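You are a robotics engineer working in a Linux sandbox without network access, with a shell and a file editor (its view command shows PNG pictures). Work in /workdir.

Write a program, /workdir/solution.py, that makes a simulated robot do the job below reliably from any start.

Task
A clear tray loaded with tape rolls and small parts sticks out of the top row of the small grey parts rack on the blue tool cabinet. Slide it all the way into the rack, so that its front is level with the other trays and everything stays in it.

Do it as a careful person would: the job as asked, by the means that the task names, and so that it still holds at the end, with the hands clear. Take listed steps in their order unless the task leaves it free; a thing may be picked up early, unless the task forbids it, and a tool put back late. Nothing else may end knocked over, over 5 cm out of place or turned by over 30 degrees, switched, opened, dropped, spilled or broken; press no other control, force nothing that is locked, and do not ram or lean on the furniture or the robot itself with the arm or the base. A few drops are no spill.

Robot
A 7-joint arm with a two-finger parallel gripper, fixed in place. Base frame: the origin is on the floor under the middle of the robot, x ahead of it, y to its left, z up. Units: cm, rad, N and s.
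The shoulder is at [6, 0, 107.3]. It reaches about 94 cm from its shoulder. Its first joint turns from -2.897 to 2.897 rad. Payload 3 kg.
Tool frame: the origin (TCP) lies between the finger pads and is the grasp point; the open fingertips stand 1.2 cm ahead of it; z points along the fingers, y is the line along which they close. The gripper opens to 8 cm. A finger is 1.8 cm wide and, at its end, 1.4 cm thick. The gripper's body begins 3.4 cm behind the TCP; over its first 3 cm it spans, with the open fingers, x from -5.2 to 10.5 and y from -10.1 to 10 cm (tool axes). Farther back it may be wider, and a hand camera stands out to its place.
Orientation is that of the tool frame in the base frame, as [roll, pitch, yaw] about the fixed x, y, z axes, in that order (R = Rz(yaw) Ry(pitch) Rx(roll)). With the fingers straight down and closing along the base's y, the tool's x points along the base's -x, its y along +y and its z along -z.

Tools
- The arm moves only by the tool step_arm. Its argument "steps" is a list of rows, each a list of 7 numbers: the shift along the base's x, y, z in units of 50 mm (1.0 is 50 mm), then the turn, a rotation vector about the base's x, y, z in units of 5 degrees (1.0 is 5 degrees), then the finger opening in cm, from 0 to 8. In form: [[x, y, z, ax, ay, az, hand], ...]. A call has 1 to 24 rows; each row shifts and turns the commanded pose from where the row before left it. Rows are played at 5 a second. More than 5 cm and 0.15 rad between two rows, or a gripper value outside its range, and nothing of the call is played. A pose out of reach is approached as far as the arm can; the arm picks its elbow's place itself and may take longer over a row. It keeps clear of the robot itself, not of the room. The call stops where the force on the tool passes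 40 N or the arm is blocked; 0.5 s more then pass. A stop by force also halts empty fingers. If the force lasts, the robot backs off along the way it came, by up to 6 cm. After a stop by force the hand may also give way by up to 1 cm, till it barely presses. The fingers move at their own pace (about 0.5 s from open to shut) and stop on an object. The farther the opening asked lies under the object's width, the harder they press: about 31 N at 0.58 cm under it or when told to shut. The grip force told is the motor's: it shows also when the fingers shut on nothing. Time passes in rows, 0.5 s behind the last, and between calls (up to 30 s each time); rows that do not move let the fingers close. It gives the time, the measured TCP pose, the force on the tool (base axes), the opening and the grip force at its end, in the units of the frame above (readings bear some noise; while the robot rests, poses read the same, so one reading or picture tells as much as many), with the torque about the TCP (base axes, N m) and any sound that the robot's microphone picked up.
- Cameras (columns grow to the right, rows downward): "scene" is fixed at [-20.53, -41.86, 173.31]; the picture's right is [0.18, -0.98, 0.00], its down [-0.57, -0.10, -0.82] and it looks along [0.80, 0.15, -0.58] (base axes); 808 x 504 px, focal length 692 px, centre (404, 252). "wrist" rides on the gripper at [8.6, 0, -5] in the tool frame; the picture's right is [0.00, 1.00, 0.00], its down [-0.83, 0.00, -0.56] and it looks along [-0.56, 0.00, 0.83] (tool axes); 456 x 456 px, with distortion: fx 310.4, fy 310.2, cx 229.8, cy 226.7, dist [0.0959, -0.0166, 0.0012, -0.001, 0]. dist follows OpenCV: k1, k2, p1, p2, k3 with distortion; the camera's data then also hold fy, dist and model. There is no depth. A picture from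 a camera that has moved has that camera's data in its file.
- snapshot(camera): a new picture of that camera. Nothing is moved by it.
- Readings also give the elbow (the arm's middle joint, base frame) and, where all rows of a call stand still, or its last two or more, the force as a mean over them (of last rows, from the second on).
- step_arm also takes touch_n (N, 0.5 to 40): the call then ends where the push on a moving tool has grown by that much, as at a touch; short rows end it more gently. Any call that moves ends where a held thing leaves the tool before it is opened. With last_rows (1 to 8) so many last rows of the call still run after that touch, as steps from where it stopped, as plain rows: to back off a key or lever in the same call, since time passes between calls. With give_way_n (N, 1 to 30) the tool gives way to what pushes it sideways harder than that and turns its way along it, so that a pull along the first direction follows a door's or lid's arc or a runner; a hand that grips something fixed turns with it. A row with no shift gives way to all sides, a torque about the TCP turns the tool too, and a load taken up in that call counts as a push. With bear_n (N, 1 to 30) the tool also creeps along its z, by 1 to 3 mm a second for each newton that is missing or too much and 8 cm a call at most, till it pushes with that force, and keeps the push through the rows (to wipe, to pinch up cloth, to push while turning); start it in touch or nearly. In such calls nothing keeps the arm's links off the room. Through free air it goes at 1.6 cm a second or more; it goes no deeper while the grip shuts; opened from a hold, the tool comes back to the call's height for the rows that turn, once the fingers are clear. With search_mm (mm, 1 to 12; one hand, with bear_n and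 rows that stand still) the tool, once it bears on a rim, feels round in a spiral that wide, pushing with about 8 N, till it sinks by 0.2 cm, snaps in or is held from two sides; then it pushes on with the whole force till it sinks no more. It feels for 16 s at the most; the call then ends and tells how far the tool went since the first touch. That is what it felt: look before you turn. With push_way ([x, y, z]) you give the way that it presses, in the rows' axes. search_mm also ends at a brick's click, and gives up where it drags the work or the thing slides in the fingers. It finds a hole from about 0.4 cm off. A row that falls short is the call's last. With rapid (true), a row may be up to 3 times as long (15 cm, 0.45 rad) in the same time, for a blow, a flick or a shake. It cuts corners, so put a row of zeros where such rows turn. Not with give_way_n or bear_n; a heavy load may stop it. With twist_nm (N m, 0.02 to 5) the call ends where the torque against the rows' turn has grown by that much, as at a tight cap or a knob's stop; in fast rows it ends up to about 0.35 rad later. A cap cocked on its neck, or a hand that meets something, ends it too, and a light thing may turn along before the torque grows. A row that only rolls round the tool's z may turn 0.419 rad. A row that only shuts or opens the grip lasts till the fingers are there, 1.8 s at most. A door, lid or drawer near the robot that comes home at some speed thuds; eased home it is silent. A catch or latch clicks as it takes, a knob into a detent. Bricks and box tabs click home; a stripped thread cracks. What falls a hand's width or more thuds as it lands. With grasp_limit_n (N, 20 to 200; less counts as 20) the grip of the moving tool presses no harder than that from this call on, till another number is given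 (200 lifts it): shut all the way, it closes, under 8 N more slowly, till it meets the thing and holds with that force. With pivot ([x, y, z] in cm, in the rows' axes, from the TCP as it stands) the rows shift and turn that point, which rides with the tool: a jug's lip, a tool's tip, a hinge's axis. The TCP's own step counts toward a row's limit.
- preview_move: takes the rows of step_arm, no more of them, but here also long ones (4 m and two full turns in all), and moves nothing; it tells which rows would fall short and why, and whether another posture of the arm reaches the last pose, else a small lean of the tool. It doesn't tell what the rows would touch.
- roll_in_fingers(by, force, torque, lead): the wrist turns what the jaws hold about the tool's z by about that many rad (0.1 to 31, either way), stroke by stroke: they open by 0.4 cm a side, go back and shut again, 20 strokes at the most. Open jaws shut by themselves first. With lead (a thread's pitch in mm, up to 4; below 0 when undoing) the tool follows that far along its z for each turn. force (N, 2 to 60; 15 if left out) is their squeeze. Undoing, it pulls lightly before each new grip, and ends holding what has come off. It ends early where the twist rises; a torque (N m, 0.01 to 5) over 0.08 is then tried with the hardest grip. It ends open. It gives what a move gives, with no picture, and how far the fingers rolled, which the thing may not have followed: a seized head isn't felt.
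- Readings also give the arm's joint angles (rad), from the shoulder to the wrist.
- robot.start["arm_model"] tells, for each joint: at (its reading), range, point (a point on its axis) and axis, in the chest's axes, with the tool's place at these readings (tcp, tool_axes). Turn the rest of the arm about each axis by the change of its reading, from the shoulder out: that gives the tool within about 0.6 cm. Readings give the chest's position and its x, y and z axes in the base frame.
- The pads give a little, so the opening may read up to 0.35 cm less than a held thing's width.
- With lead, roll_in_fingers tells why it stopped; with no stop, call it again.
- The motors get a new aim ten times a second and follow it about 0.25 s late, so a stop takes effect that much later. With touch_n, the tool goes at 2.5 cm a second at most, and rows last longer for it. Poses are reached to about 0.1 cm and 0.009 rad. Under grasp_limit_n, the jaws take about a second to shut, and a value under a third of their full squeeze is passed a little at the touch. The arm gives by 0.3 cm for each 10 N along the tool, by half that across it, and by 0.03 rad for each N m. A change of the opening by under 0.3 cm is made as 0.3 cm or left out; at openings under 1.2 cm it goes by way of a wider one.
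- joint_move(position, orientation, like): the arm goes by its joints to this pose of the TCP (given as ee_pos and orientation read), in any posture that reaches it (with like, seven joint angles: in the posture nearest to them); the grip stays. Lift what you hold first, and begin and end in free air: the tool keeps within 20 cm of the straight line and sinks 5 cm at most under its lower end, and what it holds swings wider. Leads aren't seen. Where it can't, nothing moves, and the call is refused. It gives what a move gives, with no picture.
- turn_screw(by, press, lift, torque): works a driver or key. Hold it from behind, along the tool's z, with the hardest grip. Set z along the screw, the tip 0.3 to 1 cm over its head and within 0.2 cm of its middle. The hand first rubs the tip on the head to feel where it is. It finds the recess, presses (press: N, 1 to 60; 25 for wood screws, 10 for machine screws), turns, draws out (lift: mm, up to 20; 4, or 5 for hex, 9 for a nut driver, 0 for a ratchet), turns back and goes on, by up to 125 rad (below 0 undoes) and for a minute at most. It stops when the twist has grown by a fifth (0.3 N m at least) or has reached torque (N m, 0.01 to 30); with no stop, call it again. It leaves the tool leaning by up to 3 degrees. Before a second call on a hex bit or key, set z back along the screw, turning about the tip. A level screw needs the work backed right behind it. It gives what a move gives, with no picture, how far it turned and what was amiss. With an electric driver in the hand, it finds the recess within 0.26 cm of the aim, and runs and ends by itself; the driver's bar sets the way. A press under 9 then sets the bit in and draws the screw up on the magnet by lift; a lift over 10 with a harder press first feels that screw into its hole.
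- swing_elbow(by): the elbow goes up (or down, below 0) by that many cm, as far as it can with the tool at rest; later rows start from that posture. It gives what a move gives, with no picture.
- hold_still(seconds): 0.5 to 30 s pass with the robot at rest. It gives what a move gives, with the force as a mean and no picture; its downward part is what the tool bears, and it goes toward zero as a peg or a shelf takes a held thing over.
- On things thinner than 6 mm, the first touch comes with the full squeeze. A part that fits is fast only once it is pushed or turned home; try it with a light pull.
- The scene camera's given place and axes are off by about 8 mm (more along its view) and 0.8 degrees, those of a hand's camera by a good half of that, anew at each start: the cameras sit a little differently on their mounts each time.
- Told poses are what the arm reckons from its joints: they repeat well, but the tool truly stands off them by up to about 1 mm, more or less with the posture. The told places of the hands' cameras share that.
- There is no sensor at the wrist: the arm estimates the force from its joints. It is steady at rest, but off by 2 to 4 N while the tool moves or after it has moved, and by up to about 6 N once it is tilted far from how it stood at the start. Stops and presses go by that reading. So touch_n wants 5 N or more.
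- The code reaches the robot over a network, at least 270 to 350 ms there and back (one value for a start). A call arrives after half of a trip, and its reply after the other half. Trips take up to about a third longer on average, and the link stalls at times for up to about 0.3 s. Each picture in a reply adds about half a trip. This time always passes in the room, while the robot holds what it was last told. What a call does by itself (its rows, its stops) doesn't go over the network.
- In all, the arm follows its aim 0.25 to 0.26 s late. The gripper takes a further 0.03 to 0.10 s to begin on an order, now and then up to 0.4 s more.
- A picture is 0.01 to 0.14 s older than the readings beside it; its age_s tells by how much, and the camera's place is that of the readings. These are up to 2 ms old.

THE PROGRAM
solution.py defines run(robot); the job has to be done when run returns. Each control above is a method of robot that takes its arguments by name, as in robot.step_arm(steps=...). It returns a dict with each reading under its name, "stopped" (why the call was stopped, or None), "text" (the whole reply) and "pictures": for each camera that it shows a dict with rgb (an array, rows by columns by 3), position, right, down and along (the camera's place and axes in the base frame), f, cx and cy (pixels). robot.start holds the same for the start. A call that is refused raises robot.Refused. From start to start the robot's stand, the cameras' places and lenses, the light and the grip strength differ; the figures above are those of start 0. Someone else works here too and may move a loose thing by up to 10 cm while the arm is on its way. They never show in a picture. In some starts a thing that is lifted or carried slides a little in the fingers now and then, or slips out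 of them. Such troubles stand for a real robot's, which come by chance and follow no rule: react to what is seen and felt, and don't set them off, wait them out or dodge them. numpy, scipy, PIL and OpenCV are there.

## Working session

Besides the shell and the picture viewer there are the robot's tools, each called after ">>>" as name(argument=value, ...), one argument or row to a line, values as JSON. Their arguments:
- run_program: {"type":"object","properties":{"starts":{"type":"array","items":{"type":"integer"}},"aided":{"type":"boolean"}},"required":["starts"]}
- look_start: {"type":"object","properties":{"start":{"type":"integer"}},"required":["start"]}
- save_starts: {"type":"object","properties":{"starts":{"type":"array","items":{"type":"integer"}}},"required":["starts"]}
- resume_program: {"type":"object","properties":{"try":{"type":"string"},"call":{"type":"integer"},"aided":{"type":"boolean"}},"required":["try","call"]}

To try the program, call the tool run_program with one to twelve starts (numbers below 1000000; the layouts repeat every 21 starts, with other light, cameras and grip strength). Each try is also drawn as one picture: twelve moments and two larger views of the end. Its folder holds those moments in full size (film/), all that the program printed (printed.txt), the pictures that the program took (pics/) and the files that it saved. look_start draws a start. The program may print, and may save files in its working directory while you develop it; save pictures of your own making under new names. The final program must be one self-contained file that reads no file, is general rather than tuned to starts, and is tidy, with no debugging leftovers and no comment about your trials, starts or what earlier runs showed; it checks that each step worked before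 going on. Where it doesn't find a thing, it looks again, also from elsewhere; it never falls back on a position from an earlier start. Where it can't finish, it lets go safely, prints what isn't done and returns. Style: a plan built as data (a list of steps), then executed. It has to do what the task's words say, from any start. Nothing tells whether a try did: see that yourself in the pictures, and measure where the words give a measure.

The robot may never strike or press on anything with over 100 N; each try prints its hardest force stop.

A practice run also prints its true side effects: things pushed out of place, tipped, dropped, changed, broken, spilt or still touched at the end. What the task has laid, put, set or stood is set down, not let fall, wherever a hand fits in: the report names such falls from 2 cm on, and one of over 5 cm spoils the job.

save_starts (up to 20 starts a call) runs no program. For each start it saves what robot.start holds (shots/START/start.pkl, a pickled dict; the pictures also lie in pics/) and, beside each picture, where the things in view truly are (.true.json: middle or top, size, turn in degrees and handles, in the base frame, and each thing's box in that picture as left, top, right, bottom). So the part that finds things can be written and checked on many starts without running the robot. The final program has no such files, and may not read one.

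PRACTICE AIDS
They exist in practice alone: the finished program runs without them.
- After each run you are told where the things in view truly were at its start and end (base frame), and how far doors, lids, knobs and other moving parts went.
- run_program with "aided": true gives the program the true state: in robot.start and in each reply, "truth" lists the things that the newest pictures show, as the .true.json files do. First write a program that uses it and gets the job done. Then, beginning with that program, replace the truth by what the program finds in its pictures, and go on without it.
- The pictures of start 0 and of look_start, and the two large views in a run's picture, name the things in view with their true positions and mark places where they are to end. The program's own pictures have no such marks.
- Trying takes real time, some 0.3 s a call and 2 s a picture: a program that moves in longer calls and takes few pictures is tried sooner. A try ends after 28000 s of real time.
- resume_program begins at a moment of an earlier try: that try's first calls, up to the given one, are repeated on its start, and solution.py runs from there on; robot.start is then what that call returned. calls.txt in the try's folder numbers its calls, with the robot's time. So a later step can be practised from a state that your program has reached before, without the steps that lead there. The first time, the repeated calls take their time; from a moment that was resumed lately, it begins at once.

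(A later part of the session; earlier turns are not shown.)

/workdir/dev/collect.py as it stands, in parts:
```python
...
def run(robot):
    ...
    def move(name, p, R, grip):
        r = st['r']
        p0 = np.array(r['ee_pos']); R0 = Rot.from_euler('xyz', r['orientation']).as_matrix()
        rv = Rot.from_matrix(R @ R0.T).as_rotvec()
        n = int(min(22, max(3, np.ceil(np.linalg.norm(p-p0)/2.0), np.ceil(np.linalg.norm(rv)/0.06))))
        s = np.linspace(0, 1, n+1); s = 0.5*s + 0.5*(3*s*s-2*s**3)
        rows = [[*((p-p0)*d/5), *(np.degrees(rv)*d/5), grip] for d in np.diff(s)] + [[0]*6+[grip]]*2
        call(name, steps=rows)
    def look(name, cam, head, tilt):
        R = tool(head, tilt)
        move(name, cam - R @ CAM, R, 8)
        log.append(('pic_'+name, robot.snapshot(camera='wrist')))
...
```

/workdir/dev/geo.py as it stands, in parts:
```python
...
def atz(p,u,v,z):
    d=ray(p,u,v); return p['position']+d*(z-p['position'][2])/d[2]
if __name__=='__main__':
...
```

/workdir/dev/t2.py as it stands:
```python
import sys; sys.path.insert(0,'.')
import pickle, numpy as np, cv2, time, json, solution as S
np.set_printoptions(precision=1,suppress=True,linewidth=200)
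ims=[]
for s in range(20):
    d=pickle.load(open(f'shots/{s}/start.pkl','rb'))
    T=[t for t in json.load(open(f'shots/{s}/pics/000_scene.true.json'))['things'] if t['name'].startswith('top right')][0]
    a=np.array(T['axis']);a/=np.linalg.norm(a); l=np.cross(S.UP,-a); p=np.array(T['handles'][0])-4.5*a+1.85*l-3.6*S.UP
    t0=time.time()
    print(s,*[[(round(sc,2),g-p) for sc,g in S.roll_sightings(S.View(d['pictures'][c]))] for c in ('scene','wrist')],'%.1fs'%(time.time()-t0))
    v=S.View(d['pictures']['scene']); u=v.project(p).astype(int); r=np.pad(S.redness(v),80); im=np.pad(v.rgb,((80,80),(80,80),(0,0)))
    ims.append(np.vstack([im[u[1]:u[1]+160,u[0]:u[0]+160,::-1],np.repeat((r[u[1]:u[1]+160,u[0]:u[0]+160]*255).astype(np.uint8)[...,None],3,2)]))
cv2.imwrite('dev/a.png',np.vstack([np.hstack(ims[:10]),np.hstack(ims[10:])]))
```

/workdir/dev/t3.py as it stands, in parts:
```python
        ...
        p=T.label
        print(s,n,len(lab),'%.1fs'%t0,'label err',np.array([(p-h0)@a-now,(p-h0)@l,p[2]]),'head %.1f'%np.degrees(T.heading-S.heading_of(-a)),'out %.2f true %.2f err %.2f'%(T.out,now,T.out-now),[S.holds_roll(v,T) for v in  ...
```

View /workdir/dev/a.png

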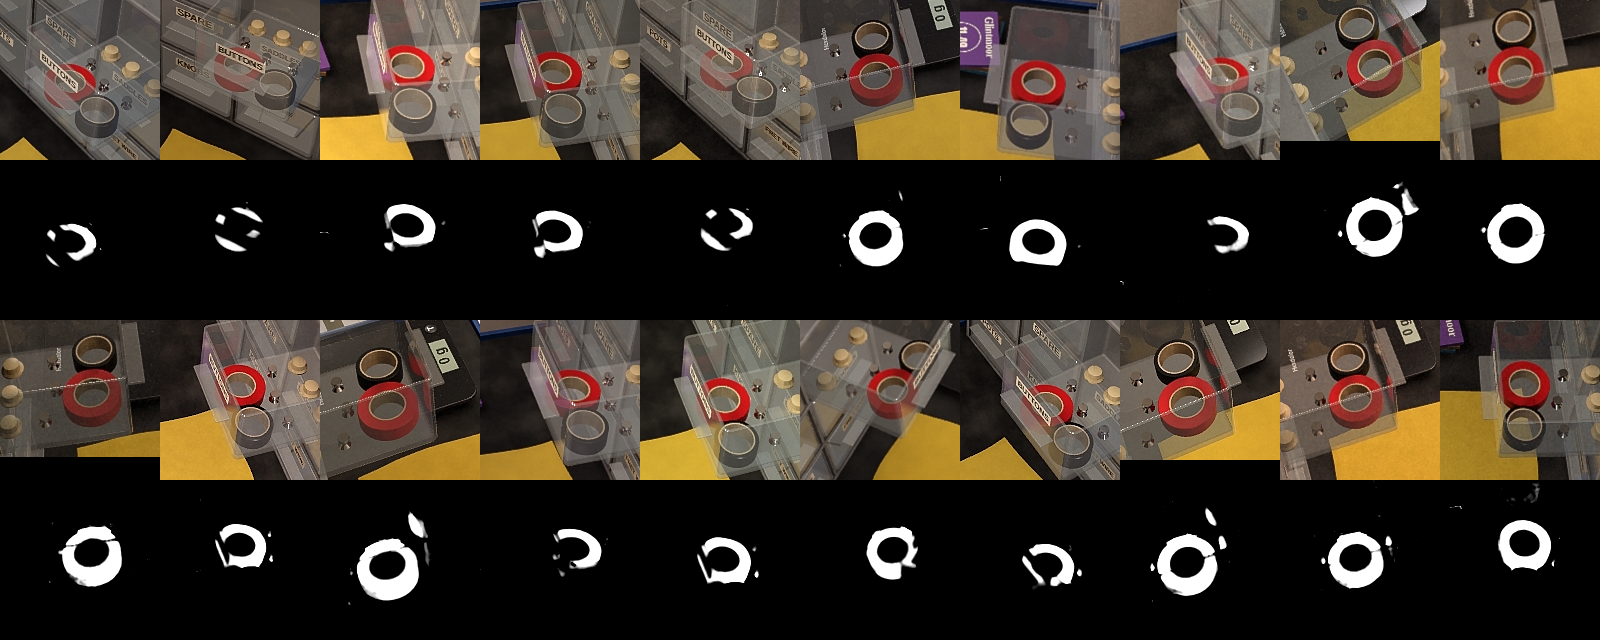

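```bash
cd /workdir; cat > solution.py <<'E'
"""Slide the tray that sticks out of the parts rack all the way in.

The red tape roll tells which way to look. Pairs of wrist pictures then place
the trays' labels in space: those of the shut trays give the rack's front, and
the one standing out of the top row is on the tray to push. The shut fingertips
ease it home, and a last pair of pictures checks that it is level with the
others and still loaded.

Lengths are in cm, angles in rad and forces in N, all in the base frame.
"""
from collections import namedtuple

import cv2
import numpy as np
from scipy.optimize import minimize
from scipy.spatial.transform import Rotation

# The robot.
UP = np.array([0.0, 0.0, 1.0])
SHOULDER = np.array([6.0, 0.0, 107.3])
CAMERA_IN_TOOL = np.array([8.6, 0.0, -5.0])
OPEN, SHUT = 8.0, 0.0
MAX_ROWS = 24
SHIFT_UNIT, TURN_UNIT = 5.0, np.radians(5)
ROW_SHIFT, ROW_TURN = 2.0, 0.07     # mean size of a row in free air

# The things.
ROLL_DIAMETER, ROLL_CORE, ROLL_HEIGHT = 5.7, 3.6, 1.6
LETTERING_WIDTH, LETTERING_HEIGHT = (1.5, 8.0), (0.35, 2.0)
TRAY_WIDTH, TRAY_HEIGHT, TRAY_DEPTH = 12.9, 9.7, 16.0

# Looking. A tilt is the fingers' lean from straight down.
BASELINE = 8.0                      # between the two pictures of a pair
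SEARCH_RADIUS, SEARCH_RISE = 24.0, 29.0     # the camera's place, from the shoulder
SEARCH_TILT = np.radians(24)
SEARCH_FAN = np.radians([0, -20, 20, -40, 40, -60, 60])
SEARCH_LOOKS = 12
SURVEY_TILT = np.radians(36)
SURVEY_FROM_TRAY, SURVEY_FROM_RACK = 18.0, 24.0
SURVEY_PLACES = ((0.0, 1.0, 4.5), (2.0, 4.0, 8.0), (1.0, -2.0, 2.0))    # back, aside, up
LEVEL_WITHIN = 0.2

# Pushing.
PUSH_TILT = np.radians(45)
TIP_AHEAD, TIP_BELOW = 1.2, 0.2     # where the shut fingertips touch, from the TCP
STANDOFF = 3.5
SLIDE_ROW = 0.45
LAST_STRETCH = 1.7                  # crept, before and past the expected stop
PUSH_FORCES = (9.0, 13.0, 18.0)     # what ends the first push and any later ones
RETRIES = 4

# A label's middle, and the horizontal way into the face that bears it.
Label = namedtuple("Label", "middle inward")
# A tray's label, the way into the rack, how far the tray stands before the
# other fronts, and the side on which most of them lie (1 left, -1 right).
Tray = namedtuple("Tray", "label inward out side")
# A step of the plan, and the step to go back to if it doesn't work.
Step = namedtuple("Step", "name action redo")


class Unfinished(Exception):
    """A step didn't work."""


# ---------------------------------------------------------------- geometry

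def level(heading):
    """The horizontal unit vector with this heading."""
    return np.array([np.cos(heading), np.sin(heading), 0.0])


def heading_of(vector):
    return float(np.arctan2(vector[1], vector[0]))


def left_of(direction):
    return np.cross(UP, direction)


def wrapped(angle):
    return (angle + np.pi) % (2 * np.pi) - np.pi


def to_polar(point):
    """Heading and horizontal distance from the shoulder, and height."""
    away = point - SHOULDER
    return np.array([heading_of(away), np.hypot(away[0], away[1]), point[2]])


def from_polar(heading, radius, height):
    return np.append((SHOULDER + radius * level(heading))[:2], height)


def tool_facing(direction, tilt):
    """The tool leaning toward a horizontal direction, its camera under the hand."""
    z = direction * np.sin(tilt) - UP * np.cos(tilt)
    y = left_of(direction)
    return Rotation.from_matrix(np.column_stack([np.cross(y, z), y, z]))


# ---------------------------------------------------------------- seeing

class View:
    """A picture with its camera's geometry."""

    def __init__(self, picture):
        self.rgb = np.asarray(picture["rgb"])
        self.grey = cv2.cvtColor(self.rgb, cv2.COLOR_RGB2GRAY).astype(np.float32)
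        self.position = np.asarray(picture["position"], float)
        self.axes = np.array([picture[k] for k in ("right", "down", "along")], float)
        self.focal = np.array([picture["f"], picture.get("fy", picture["f"])], float)
        self.centre = np.array([picture["cx"], picture["cy"]], float)
        self.dist = np.asarray(picture.get("dist", np.zeros(5)), float)

    def rays(self, pixels):
        """Directions through the pixels, of unit depth along the view."""
        flat = ((np.asarray(pixels, float) - self.centre) / self.focal).reshape(-1, 1, 2)
        flat = cv2.undistortPoints(flat, np.eye(3), self.dist).reshape(-1, 2)
        return np.column_stack([flat, np.ones(len(flat))]) @ self.axes

    def project(self, points):
        local = (points - self.position) @ self.axes.T
        depth = np.maximum(local[..., 2], 1e-3)
        x, y = (np.clip(local[..., i] / depth, -1.5, 1.5) for i in (0, 1))
        k1, k2, p1, p2, k3 = self.dist
        r2 = x * x + y * y
        radial = 1 + r2 * (k1 + r2 * (k2 + r2 * k3))
        u = x * radial + 2 * p1 * x * y + p2 * (r2 + 2 * x * x)
        v = y * radial + p1 * (r2 + 2 * y * y) + 2 * p2 * x * y
        return np.stack([u, v], axis=-1) * self.focal + self.centre


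def box(rows, columns):
    return np.ones((rows, columns), np.uint8)


def pixels_of(mask):
    return np.argwhere(mask)[:, ::-1]


def blobs(mask, least):
    """The pixels of each connected patch that has at least that many."""
    count, index, stats, _ = cv2.connectedComponentsWithStats(mask.astype(np.uint8))
    return [pixels_of(index == i) for i in range(1, count) if stats[i, cv2.CC_STAT_AREA] >= least]


def fill_hull(image, points, value):
    cv2.fillConvexPoly(image, cv2.convexHull(points.round().astype(np.int32)), value)


def redness(view):
    """How red each pixel is, from 0 to 1, with the light's colour taken out."""
    rgb = cv2.GaussianBlur(view.rgb.astype(np.float32), (0, 0), 1.0) + 8
    lit = view.grey >= np.percentile(view.grey, 25)
    cast = np.median((rgb / rgb.mean(axis=2, keepdims=True))[lit], axis=0)
    red, green, blue = np.moveaxis(rgb / cast, 2, 0)
    excess = (red - np.maximum(green, blue) - 1.5 * np.abs(green - blue)) / red
    return np.clip((excess - 0.05) / 0.2, 0, 1).astype(np.float32)


def roll_template(view, place):
    """The red of a roll that lies flat at this place, as the view would show it."""
    circle = np.array([level(a) for a in np.linspace(0, 2 * np.pi, 24, endpoint=False)])
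    top, foot = place + UP * ROLL_HEIGHT / 2, place - UP * ROLL_HEIGHT / 2
    rims = np.vstack([top + circle * ROLL_DIAMETER / 2, foot + circle * ROLL_DIAMETER / 2])
    outline = view.project(rims) - view.project(place)
    core = view.project(top + circle * ROLL_CORE / 2) - view.project(place)
    half = int(1.7 * np.abs(outline).max())
    template = np.zeros((2 * half + 1, 2 * half + 1), np.float32)
    fill_hull(template, outline + half, 1)
    fill_hull(template, core + half, 0)
    return template


def roll_sightings(view):
    """Score and rough place of each red ring within reach, placed by its size in the picture."""
    red = redness(view)
    margin = max(red.shape)
    padded = np.pad(red, margin)
    patches = cv2.morphologyEx((red > 0.5).astype(np.uint8), cv2.MORPH_CLOSE, box(15, 15))
    sightings = []
    for pixels in blobs(patches, 100):
        ray = view.rays(pixels.mean(axis=0))[0]
        low, high = pixels.min(axis=0), pixels.max(axis=0)
        fits = []
        for depth in view.focal[0] * ROLL_DIAMETER / np.geomspace(28, 100, 40):
            template = roll_template(view, view.position + depth * ray)
            half = len(template) // 2
            (u0, v0), (u1, v1) = low - half + margin, high + half + 1 + margin
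            overlap, total = (cv2.matchTemplate(padded[v0:v1, u0:u1], kernel, cv2.TM_CCORR)
                              for kernel in (template, np.ones_like(template)))
            # Stray red counts for more than missing red, as a label may hide part of the ring.
            _, score, _, at = cv2.minMaxLoc(overlap / (0.7 * total + 0.3 * template.sum()))
            fits.append((score, view.position + depth * view.rays(low + at)[0]))
        score, place = max(fits, key=lambda fit: fit[0])
        if score > 0.5 and 30 < to_polar(place)[1] < 90 and abs(place[2] - SHOULDER[2]) < 30:
            sightings.append((score, place))
    return sightings


def roll_headings(views):
    """The headings from the shoulder in which the views show a roll, likeliest first."""
    sightings = [sighting for view in views for sighting in roll_sightings(view)]
    return [to_polar(place)[0] for _, place in sorted(sightings, key=lambda s: -s[0])]


def lettering(view):
    """The pixels of each line of dark lettering: a dense run of upright strokes."""
    grey = cv2.GaussianBlur(view.grey, (0, 0), 0.5)
    paper = cv2.morphologyEx(grey, cv2.MORPH_CLOSE, box(1, 13))
    text = np.zeros(grey.shape, bool)
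    for contrast, gap, core in ((0.18, 7, (3, 15)), (0.3, 9, (2, 13)), (0.4, 15, (4, 25))):
        strokes = (paper - grey > np.maximum(contrast * paper, 10)).astype(np.uint8)
        lines = cv2.morphologyEx(strokes, cv2.MORPH_CLOSE, box(1, gap))
        for pixels in blobs(cv2.morphologyEx(lines, cv2.MORPH_OPEN, box(*core)), 50):
            spread, ways = np.linalg.eigh(np.cov(pixels.T))
            thick, long = np.sqrt(12 * np.abs(spread))
            lying = abs(ways[0, 1]) > 0.8
            if lying and 3 <= thick <= 30 and 2 * thick <= long <= 14 * thick:
                text[pixels[:, 1], pixels[:, 0]] = True
    return blobs(text, 50)


def on_planes(view, rays, middle_ray, depths, heading):
    """Where the rays meet upright planes through the points at these depths on the middle ray."""
    normal = level(heading)
    scale = np.reshape(depths, (-1, 1)) * (middle_ray @ normal) / np.maximum(rays @ normal, 0.05)
    return view.position + scale[..., None] * rays


def place_label(pixels, first, second):
    """Width and Label of a line of lettering, by matching it in a second view, or None."""
    mask = np.zeros(first.grey.shape, np.uint8)
    mask[pixels[:, 1], pixels[:, 0]] = 1
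    patch = pixels_of(cv2.dilate(mask, box(5, 5)))
    patch = patch[::1 + len(patch) // 700]
    sample = cv2.GaussianBlur(first.grey, (0, 0), 0.8)[patch[:, 1], patch[:, 0]]
    sample = (sample - sample.mean()) / (sample.std() + 1e-6)
    other = cv2.GaussianBlur(second.grey, (0, 0), 0.8)
    rays, middle_ray = first.rays(patch), first.rays(pixels.mean(axis=0))[0]

    def likeness(depths, heading, lift=0.0):
        there = second.project(on_planes(first, rays, middle_ray, depths, heading)) + [0, lift]
        seen = cv2.remap(other, there.astype(np.float32), None, cv2.INTER_LINEAR)
        return (seen * sample).mean(axis=1) / (seen.std(axis=1) + 0.5)

    depths = 1 / np.linspace(1 / 75, 1 / 10, 220)
    headings = heading_of(first.axes[2]) + np.radians(np.arange(-36, 37, 12))
    scores = np.array([likeness(depths, heading) for heading in headings])
    h, d = np.unravel_index(scores.argmax(), scores.shape)
    guess = np.array([depths[d], headings[h], 0.0])
    simplex = np.vstack([guess, guess + np.diag([0.2, 0.08, 0.4])])
    best = minimize(lambda p: -likeness(*p)[0], guess, method="Nelder-Mead",
                    options={"initial_simplex": simplex, "xatol": 0.005, "fatol": 1e-4})
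    depth, heading, lift = best.x
    points = on_planes(first, first.rays(pixels), middle_ray, depth, heading)[0]
    width = np.sqrt(12) * (points @ left_of(level(heading))).std()
    height = np.sqrt(12) * points[:, 2].std()
    if (-best.fun > 0.8 and abs(lift) < 2.5
            and LETTERING_WIDTH[0] < width < LETTERING_WIDTH[1]
            and LETTERING_HEIGHT[0] < height < LETTERING_HEIGHT[1]):
        return width, Label(points.mean(axis=0), level(heading))
    return None


def labels_in(pair):
    """The labels that a pair of views shows, each from its fullest sighting."""
    sightings = [place_label(pixels, first, second)
                 for first, second in (pair, pair[::-1]) for pixels in lettering(first)]
    labels = []
    for _, label in sorted(filter(None, sightings), key=lambda s: -s[0]):
        if all(np.linalg.norm(label.middle - known.middle) > 4 for known in labels):
            labels.append(label)
    return labels


def measure_tray(label, labels):
    """The top-row tray with this label, against the plane of the other labels, or None."""
    others = np.array([other.middle - label.middle for other in labels if other is not label])
    if len(others) < 3:
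        return None
    heading = heading_of(np.median([other.inward for other in labels], axis=0))
    for tolerance in (2.0, 0.7):
        depths = others @ level(heading)
        alike = np.abs(depths[:, None] - depths) < tolerance
        members = others[alike[alike.sum(axis=1).argmax()]]
        across, height = members @ left_of(level(heading)), members[:, 2]
        # The plane may turn and lean a little; with few labels it is held near square.
        terms = np.column_stack([np.ones(len(members)), across, height])
        out, turn, _ = np.linalg.solve(terms.T @ terms + np.diag([0, 10, 10]),
                                       terms.T @ (members @ level(heading)))
        heading -= np.arctan(turn)
    columns = across / TRAY_WIDTH
    in_column = np.median(np.abs(columns - columns.round())) < 0.2
    in_top_row = abs(height.max()) < TRAY_HEIGHT / 4
    faces_inward = label.inward @ level(heading) > np.cos(np.radians(20))
    if len(members) >= 3 and in_column and in_top_row and faces_inward and -1 < out < TRAY_DEPTH:
        return Tray(label.middle, level(heading), float(out), 1 if across.mean() >= 0 else -1)
    return None


def top_row(pair):
    labels = labels_in(pair)
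    return list(filter(None, (measure_tray(label, labels) for label in labels)))


def holds_roll(pair, tray):
    """Whether the red roll shows through the tray, under its label."""
    corners = np.array([tray.label + deep * tray.inward + aside * left_of(tray.inward) - low * UP
                        for deep in (0, 0.8 * TRAY_DEPTH)
                        for aside in (-0.4 * TRAY_WIDTH, 0.4 * TRAY_WIDTH)
                        for low in (0.3 * TRAY_HEIGHT, 0.75 * TRAY_HEIGHT)])
    for view in pair:
        window = np.zeros(view.grey.shape, np.uint8)
        fill_hull(window, view.project(corners), 1)
        if (redness(view) * window).sum() > 100:
            return True
    return False


def loaded_tray(pair):
    """The top-row tray that stands out farthest or, if none does, the one with the roll."""
    trays = top_row(pair)
    standing_out = [tray for tray in trays if tray.out > 1.5]
    candidates = standing_out or [tray for tray in trays if holds_roll(pair, tray)]
    return max(candidates, key=lambda tray: tray.out, default=None)


def same_tray(pair, known):
    """The known tray as the pair shows it, however far in it is by now, or None."""
    for tray in top_row(pair):
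        shift = tray.label - known.label
        if abs(shift @ left_of(known.inward)) < TRAY_WIDTH / 3 and abs(shift[2]) < TRAY_HEIGHT / 4:
            return tray
    return None


# ---------------------------------------------------------------- moving

class Arm:
    """The robot, moved by poses instead of rows."""

    def __init__(self, robot):
        self.robot = robot
        self.reading = robot.start

    @property
    def position(self):
        return np.array(self.reading["ee_pos"], float)

    @property
    def rotation(self):
        return Rotation.from_euler("xyz", self.reading["orientation"])

    def play(self, rows, **options):
        """Play rows of (shift, turn, opening); tell whether something stopped them."""
        steps = [[*map(float, shift / SHIFT_UNIT), *map(float, turn / TURN_UNIT), opening]
                 for shift, turn, opening in rows]
        for i in range(0, len(steps), MAX_ROWS):
            chunk = steps[i:i + MAX_ROWS]
            self.reading = self.robot.step_arm(steps=chunk, **options)
            if self.reading["stopped"]:
                return True
            if "out of reach" in self.reading["text"]:
                break
        return False

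    def is_at(self, position, rotation):
        return (np.linalg.norm(self.position - position) < 0.5
                and (rotation * self.rotation.inv()).magnitude() < 0.04)

    def go(self, position, rotation, opening):
        """Go through free air on an arc round the shoulder, easing in and out."""
        for _ in range(3):
            begin = to_polar(self.position)
            change = to_polar(position) - begin
            change[0] = wrapped(change[0])
            turn = (rotation * self.rotation.inv()).as_rotvec()
            length = np.linalg.norm(change * [max(begin[1], begin[1] + change[1]), 1, 1])
            count = int(np.ceil(max(4, length / ROW_SHIFT, np.linalg.norm(turn) / ROW_TURN)))
            t = np.linspace(0, 1, count + 1)
            shares = (t + 3 * t ** 2 - 2 * t ** 3) / 2
            path = np.array([from_polar(*(begin + share * change)) for share in shares])
            rows = [(shift, turn * share, opening)
                    for shift, share in zip(np.diff(path, axis=0), np.diff(shares))]
            if self.play(rows + [(np.zeros(3), np.zeros(3), opening)] * 2):
                raise Unfinished(f"the arm was {self.reading['stopped']}")
            if self.is_at(position, rotation):
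                return
        raise Unfinished("the arm can't reach that place")

    def slide(self, position, row, **options):
        """Go straight, fingers shut, in rows up to that long; tell whether something stopped it."""
        way = position - self.position
        count = max(1, int(np.ceil(np.linalg.norm(way) / row)))
        return self.play([(way / count, np.zeros(3), SHUT)] * count, **options)

    def swing_to(self, heading, height):
        """Turn round the shoulder to face that way, neither drawing in nor sinking."""
        _, radius, now = to_polar(self.position)
        facing = heading_of(self.rotation.apply([0, 1, 0])) - np.pi / 2
        rotation = Rotation.from_rotvec(UP * wrapped(heading - facing)) * self.rotation
        self.go(from_polar(heading, radius, max(now, height)), rotation, OPEN)

    def snapshot(self, camera):
        return View(self.robot.snapshot(camera=camera)["pictures"][camera])

    def look_from(self, places, direction, tilt):
        """Wrist views from these places of the camera."""
        rotation = tool_facing(direction, tilt)
        views = []
        for place in places:
            self.go(place - rotation.apply(CAMERA_IN_TOOL), rotation, OPEN)
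            views.append(self.snapshot("wrist"))
        return views


# ---------------------------------------------------------------- the job

class Job:
    """The steps of the job, and what they have learnt."""

    def __init__(self, robot):
        self.arm = Arm(robot)
        self.first_views = [View(picture) for picture in robot.start["pictures"].values()]
        self.first_heading = to_polar(self.arm.position)[0]
        self.tray = None
        self.roll_before = self.roll_now = False
        self.pushes = 0
        self.at_tray = False

    def look_toward(self, heading):
        """A pair of views from high up and close to the shoulder."""
        place = from_polar(heading, SEARCH_RADIUS, SHOULDER[2] + SEARCH_RISE)
        aside = left_of(level(heading)) * BASELINE / 2
        self.arm.swing_to(heading, place[2])
        return self.arm.look_from([place - aside, place + aside], level(heading), SEARCH_TILT)

    def find_tray(self):
        hints = roll_headings(self.first_views)
        fan = list((hints[0] if hints else self.first_heading) + SEARCH_FAN)
        tried = []
        for _ in range(SEARCH_LOOKS):
            fresh = [heading for heading in hints + fan
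                     if all(abs(wrapped(heading - old)) > np.radians(6) for old in tried)]
            if not fresh:
                break
            tried.append(fresh[0])
            try:
                pair = self.look_toward(fresh[0])
            except Unfinished:
                if self.arm.reading["stopped"]:
                    raise
                continue
            self.tray = loaded_tray(pair)
            if self.tray:
                return
            hints = roll_headings(pair + [self.arm.snapshot("scene")]) + hints
        raise Unfinished("no tray was seen in any direction")

    def survey(self):
        """Measure the tray from straight ahead; from other places if it isn't made out."""
        known = self.tray
        distance = max(SURVEY_FROM_TRAY, SURVEY_FROM_RACK - known.out)
        toward_middle = known.side * left_of(known.inward)
        for back, aside, up in SURVEY_PLACES:
            near = known.label - (distance + back) * known.inward + aside * toward_middle + up * UP
            places = [near + BASELINE * toward_middle, near]
            pair = self.arm.look_from(places, known.inward, SURVEY_TILT)
            tray = same_tray(pair, known)
            if tray:
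                self.tray = tray
                self.roll_now = holds_roll(pair, tray)
                self.roll_before = self.roll_before or self.roll_now
                return
        raise Unfinished("the tray's front wasn't made out")

    def tcp_for(self, travel):
        """The TCP's place with the fingertips that far past the tray's label, as last seen."""
        return self.tray.label + (travel - TIP_AHEAD) * self.tray.inward + TIP_BELOW * UP

    def line_up(self):
        self.arm.go(self.tcp_for(-STANDOFF), tool_facing(self.tray.inward, PUSH_TILT), SHUT)
        if self.arm.reading["finger_gap"] > 0.5:
            raise Unfinished("the fingers didn't shut")

    def push_home(self):
        """Slide the tray in, creeping over the last stretch until its stop is felt."""
        force = PUSH_FORCES[min(self.pushes, len(PUSH_FORCES) - 1)]
        self.pushes += 1
        self.at_tray = True
        tray = self.tray
        felt = (self.arm.slide(self.tcp_for(tray.out - LAST_STRETCH), SLIDE_ROW, touch_n=force)
                or self.arm.slide(self.tcp_for(tray.out + LAST_STRETCH),
                                  2 * LAST_STRETCH / (MAX_ROWS - 2), touch_n=force))
        travel = float(np.clip((self.arm.position - self.tcp_for(0)) @ tray.inward, 0, tray.out))
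        self.tray = tray._replace(label=tray.label + travel * tray.inward, out=tray.out - travel)
        if not felt:
            raise Unfinished("the tray's stop wasn't felt")
        if self.tray.out > LAST_STRETCH:
            raise Unfinished("the push met resistance before the tray was in")

    def draw_back(self):
        if self.at_tray:
            clear = self.arm.position - (STANDOFF + 1) * self.tray.inward
            self.arm.slide(clear, ROW_SHIFT / 2)
            if np.linalg.norm(self.arm.position - clear) > 1:
                raise Unfinished("the hand didn't come clear of the tray")
            self.at_tray = False

    def check_level(self):
        self.survey()
        if self.tray.out > LEVEL_WITHIN:
            raise Unfinished(f"the tray still stands {self.tray.out:.1f} cm out")

    def check_load(self):
        if self.roll_before and not self.roll_now:
            raise Unfinished("the tape roll no longer shows in the tray")


def make_plan(job):
    return [
        Step("find the tray", job.find_tray, redo=None),
        Step("measure the tray", job.survey, redo="find the tray"),
        Step("line up the fingertips", job.line_up, redo="measure the tray"),
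        Step("push the tray home", job.push_home, redo="measure the tray"),
        Step("draw the hand back", job.draw_back, redo="draw the hand back"),
        Step("check that the tray is level", job.check_level, redo="measure the tray"),
        Step("check that it is still loaded", job.check_load, redo=None),
    ]


def execute(plan, let_go, failures):
    """Run the steps in order, going back after a failure; return those left undone."""
    names = [step.name for step in plan]
    index, retries = 0, RETRIES
    while index < len(plan):
        step = plan[index]
        try:
            step.action()
            print(f"Done: {step.name}.")
            index += 1
        except failures as failure:
            print(f"Failed to {step.name}: {failure}.")
            try:
                let_go()
            except failures as trouble:
                print(f"Failed to let go: {trouble}.")
                break
            if step.redo is None or retries == 0:
                break
            index, retries = names.index(step.redo), retries - 1
    return names[index:]


def run(robot):
    job = Job(robot)
    undone = execute(make_plan(job), job.draw_back, (Unfinished, robot.Refused))
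    if undone:
        print(f"Not done: {'; '.join(undone)}.")
    else:
        print(f"The tray is in, {abs(job.tray.out):.2f} cm from the plane of the other fronts.")
E
sed -i 's/S.heading_of(-a)),/S.heading_of(-a)),/; s/T.heading-/S.heading_of(T.inward)-/; s/\[S.holds_roll(v,T) for v in pair\]/S.holds_roll(pair,T),T.side/' dev/t3.py
python3 dev/t2.py; python3 dev/t3.py 0 1 0 | grep -E "far|NONE|end"
```

```text
0 [(0.66, array([ 2.4,  1.2, -3.3]))] [] 0.3s
1 [(0.63, array([-1.3,  1.8, -0.4])), (0.64, array([-2.1,  3.6, -2.4]))] [(0.89, array([ 0.7, -0.2, -1.1])), (0.64, array([49.9,  7.1, -1.7]))] 0.7s
2 [(0.77, array([-1.2,  3.3, -1.8]))] [(0.9, array([ 2.3,  0.9, -1.4])), (0.53, array([ 25.2, -36.6,  -1.1]))] 0.6s
3 [(0.77, array([ 2.4,  1.8, -2.2]))] [] 0.3s
4 [(0.69, array([-1.6,  2.1, -0.3]))] [(0.84, array([ 0.4, -0.3, -1. ])), (0.54, array([51.6,  8.3, -7.8]))] 0.6s
5 [(0.55, array([-19. , -30.1,  19.8])), (0.9, array([-1. , -1.5, -2.1]))] [(0.56, array([ 1.5, -0.9, -1.1]))] 1.0s
6 [(0.87, array([-0.7, -0.3,  0.1]))] [(0.7, array([ 1.2, -0.3, -0.9]))] 0.5s
7 [(0.67, array([-10.4,   8.9, -10.8]))] [(0.84, array([ 0.7, -0.7, -1. ])), (0.59, array([43.3,  9.4, -3. ]))] 0.5s
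8 [(0.82, array([-1.5,  1. ,  0.5]))] [(0.75, array([ 1.9, -0. , -1.5]))] 1.0s
9 [(0.9, array([0.5, 0.1, 2.6]))] [(0.74, array([ 3.6, -1.7, -2.7]))] 0.9s
10 [(0.65, array([ 61.7, -19.9,  17.3])), (0.9, array([ 0.3, -1.2,  0.2]))] [(0.55, array([ 42.3, -15.5,  14.1]))] 1.1s
11 [(0.81, array([ 2. ,  0.9, -0.4]))] [(0.69, array([ 0.9, -1. , -1.1]))] 0.4s
12 [(0.65, array([-51. , -34.2,  13.3])), (0.54, array([-15.4, -32.2,  14.1])), (0.84, array([ 0.8, -1.1, -1. ]))] [(0.78, array([ 1.2, -0.4, -0.3]))] 1.1s
13 [(0.69, array([-9. ,  5.9, -8.8]))] [(0.84, array([ 0.8, -0.5, -0. ]))] 0.4s
14 [(0.82, array([ 3.2,  0.5, -4.3]))] [] 0.5s
15 [(0.56, array([69.7,  1.3,  1.5])), (0.87, array([ 1.6, -0.8, -0.1]))] [(0.6, array([59.7, -2.1,  0.5]))] 0.6s
16 [(0.75, array([ 2.2, -0.8, -4.1]))] [] 0.2s
17 [(0.85, array([ 1.2, -0.8,  0.8]))] [(0.8, array([ 3. , -0.7, -1.4]))] 0.9s
18 [(0.55, array([-21.7, -35. ,  18.2])), (0.88, array([ 0.6, -0.1,  1.2]))] [(0.61, array([ 0.8,  0.2, -1.8]))] 0.9s
19 [(0.9, array([ 3.3,  1.7, -3.1]))] [(0.62, array([ 1.8, -2.1, -4.6]))] 0.5s
0 far 8 1.7s label err [ -0.79   0.28 123.36] head -2.1 out 11.42 true 12.00 err -0.58 True 1
0 end 6 2.3s label err [ -0.87  -0.28 123.29] head -0.8 out 0.06 true -0.00 err 0.06 True 1
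2 far 8 1.9s label err [ -0.96   0.53 123.41] head 0.3 out 12.00 true 12.00 err -0.00 True 1
2 end 6 2.5s label err [ -0.94   0.42 123.55] head 0.4 out 0.01 true -0.00 err 0.01 True 1
5 far 5 1.5s label err [ -0.38   0.59 123.87] head -0.9 out 11.79 true 12.00 err -0.21 True 1
5 end 6 1.9s label err [ -0.48  -0.42 123.71] head -0.1 out 0.05 true -0.00 err 0.05 True 1
7 far 1 NONE
7 end 6 2.3s label err [ -0.86  -0.34 123.13] head 0.4 out 0.02 true -0.00 err 0.02 True 1
10 far 4 1.9s label err [  0.32   0.14 124.29] head 0.7 out 11.85 true 12.00 err -0.15 True 1
10 end 6 2.4s label err [  0.25  -0.22 124.02] head 0.7 out 0.00 true -0.00 err 0.00 True 1
12 far 6 2.1s label err [ -0.32  -0.46 123.62] head -1.0 out 11.89 true 12.00 err -0.11 True 1
12 end 6 1.7s label err [ -0.31  -0.72 123.53] head -0.8 out -0.01 true -0.00 err -0.01 True 1
13 far 0 NONE
13 end 6 2.0s label err [ -0.25  -0.11 123.95] head -0.4 out 0.01 true -0.00 err 0.01 True 1
16 far 7 1.8s label err [ -0.87   0.76 123.6 ] head -1.9 out 11.70 true 12.00 err -0.30 True 1
16 end 7 1.5s label err [ -0.76   0.18 123.61] head -0.2 out 0.01 true -0.00 err 0.01 True 1
17 far 4 0.9s label err [ -0.34   0.14 123.79] head -1.1 out 11.94 true 12.00 err -0.06 True 1
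17 end 7 2.2s label err [ -0.27   0.03 123.71] head -0.9 out -0.03 true -0.00 err -0.03 True 1
20 far 8 1.5s label err [ -0.78  -0.15 123.42] head -0.7 out 12.00 true 12.00 err 0.00 True 1
20 end 6 2.2s label err [ -0.65  -0.25 123.39] head -0.8 out 0.04 true -0.00 err 0.04 True 1
```

```bash
cd /workdir; cat > dev/sum.py <<'E'
import sys,re
L=sys.stdin.read().splitlines()
print('NONE:',[l for l in L if 'NONE' in l and not l.startswith(('7 far','13 far'))])
for n in ('far','near','mid','end'):
    e=[abs(float(re.search(r'err (\S+) (True|False)',l).group(1))) for l in L if f' {n} ' in l and 'NONE' not in l]
    print('  ',n,len(e),'max err',max(e),'no roll',sum('False' in l for l in L if f' {n} ' in l),'min labels',min(int(l.split()[2]) for l in L if f' {n} ' in l and 'NONE' not in l))
E
(python3 dev/t3.py 0.8 1 2 | python3 dev/sum.py > dev/o1; python3 dev/t3.py 0 1.7 3 | python3 dev/sum.py > dev/o3) & python3 dev/t3.py 0 0.5 4 | python3 dev/sum.py > dev/o2; wait; cat dev/o1 dev/o2 dev/o3
```

```text
NONE: ['2 far 4 NONE', '5 far 4 NONE', '17 far 2 NONE', '20 far 4 NONE']
   far 4 max err 0.47 no roll 0 min labels 4
   near 10 max err 0.07 no roll 0 min labels 4
   mid 10 max err 0.06 no roll 0 min labels 4
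   end 10 max err 0.05 no roll 0 min labels 5
NONE: []
   far 8 max err 0.28 no roll 0 min labels 4
   near 10 max err 0.06 no roll 0 min labels 5
   mid 10 max err 0.05 no roll 0 min labels 6
   end 10 max err 0.05 no roll 0 min labels 6
NONE: []
   far 8 max err 1.49 no roll 0 min labels 5
   near 10 max err 0.07 no roll 0 min labels 6
   mid 10 max err 0.07 no roll 0 min labels 5
   end 10 max err 0.07 no roll 0 min labels 6
```

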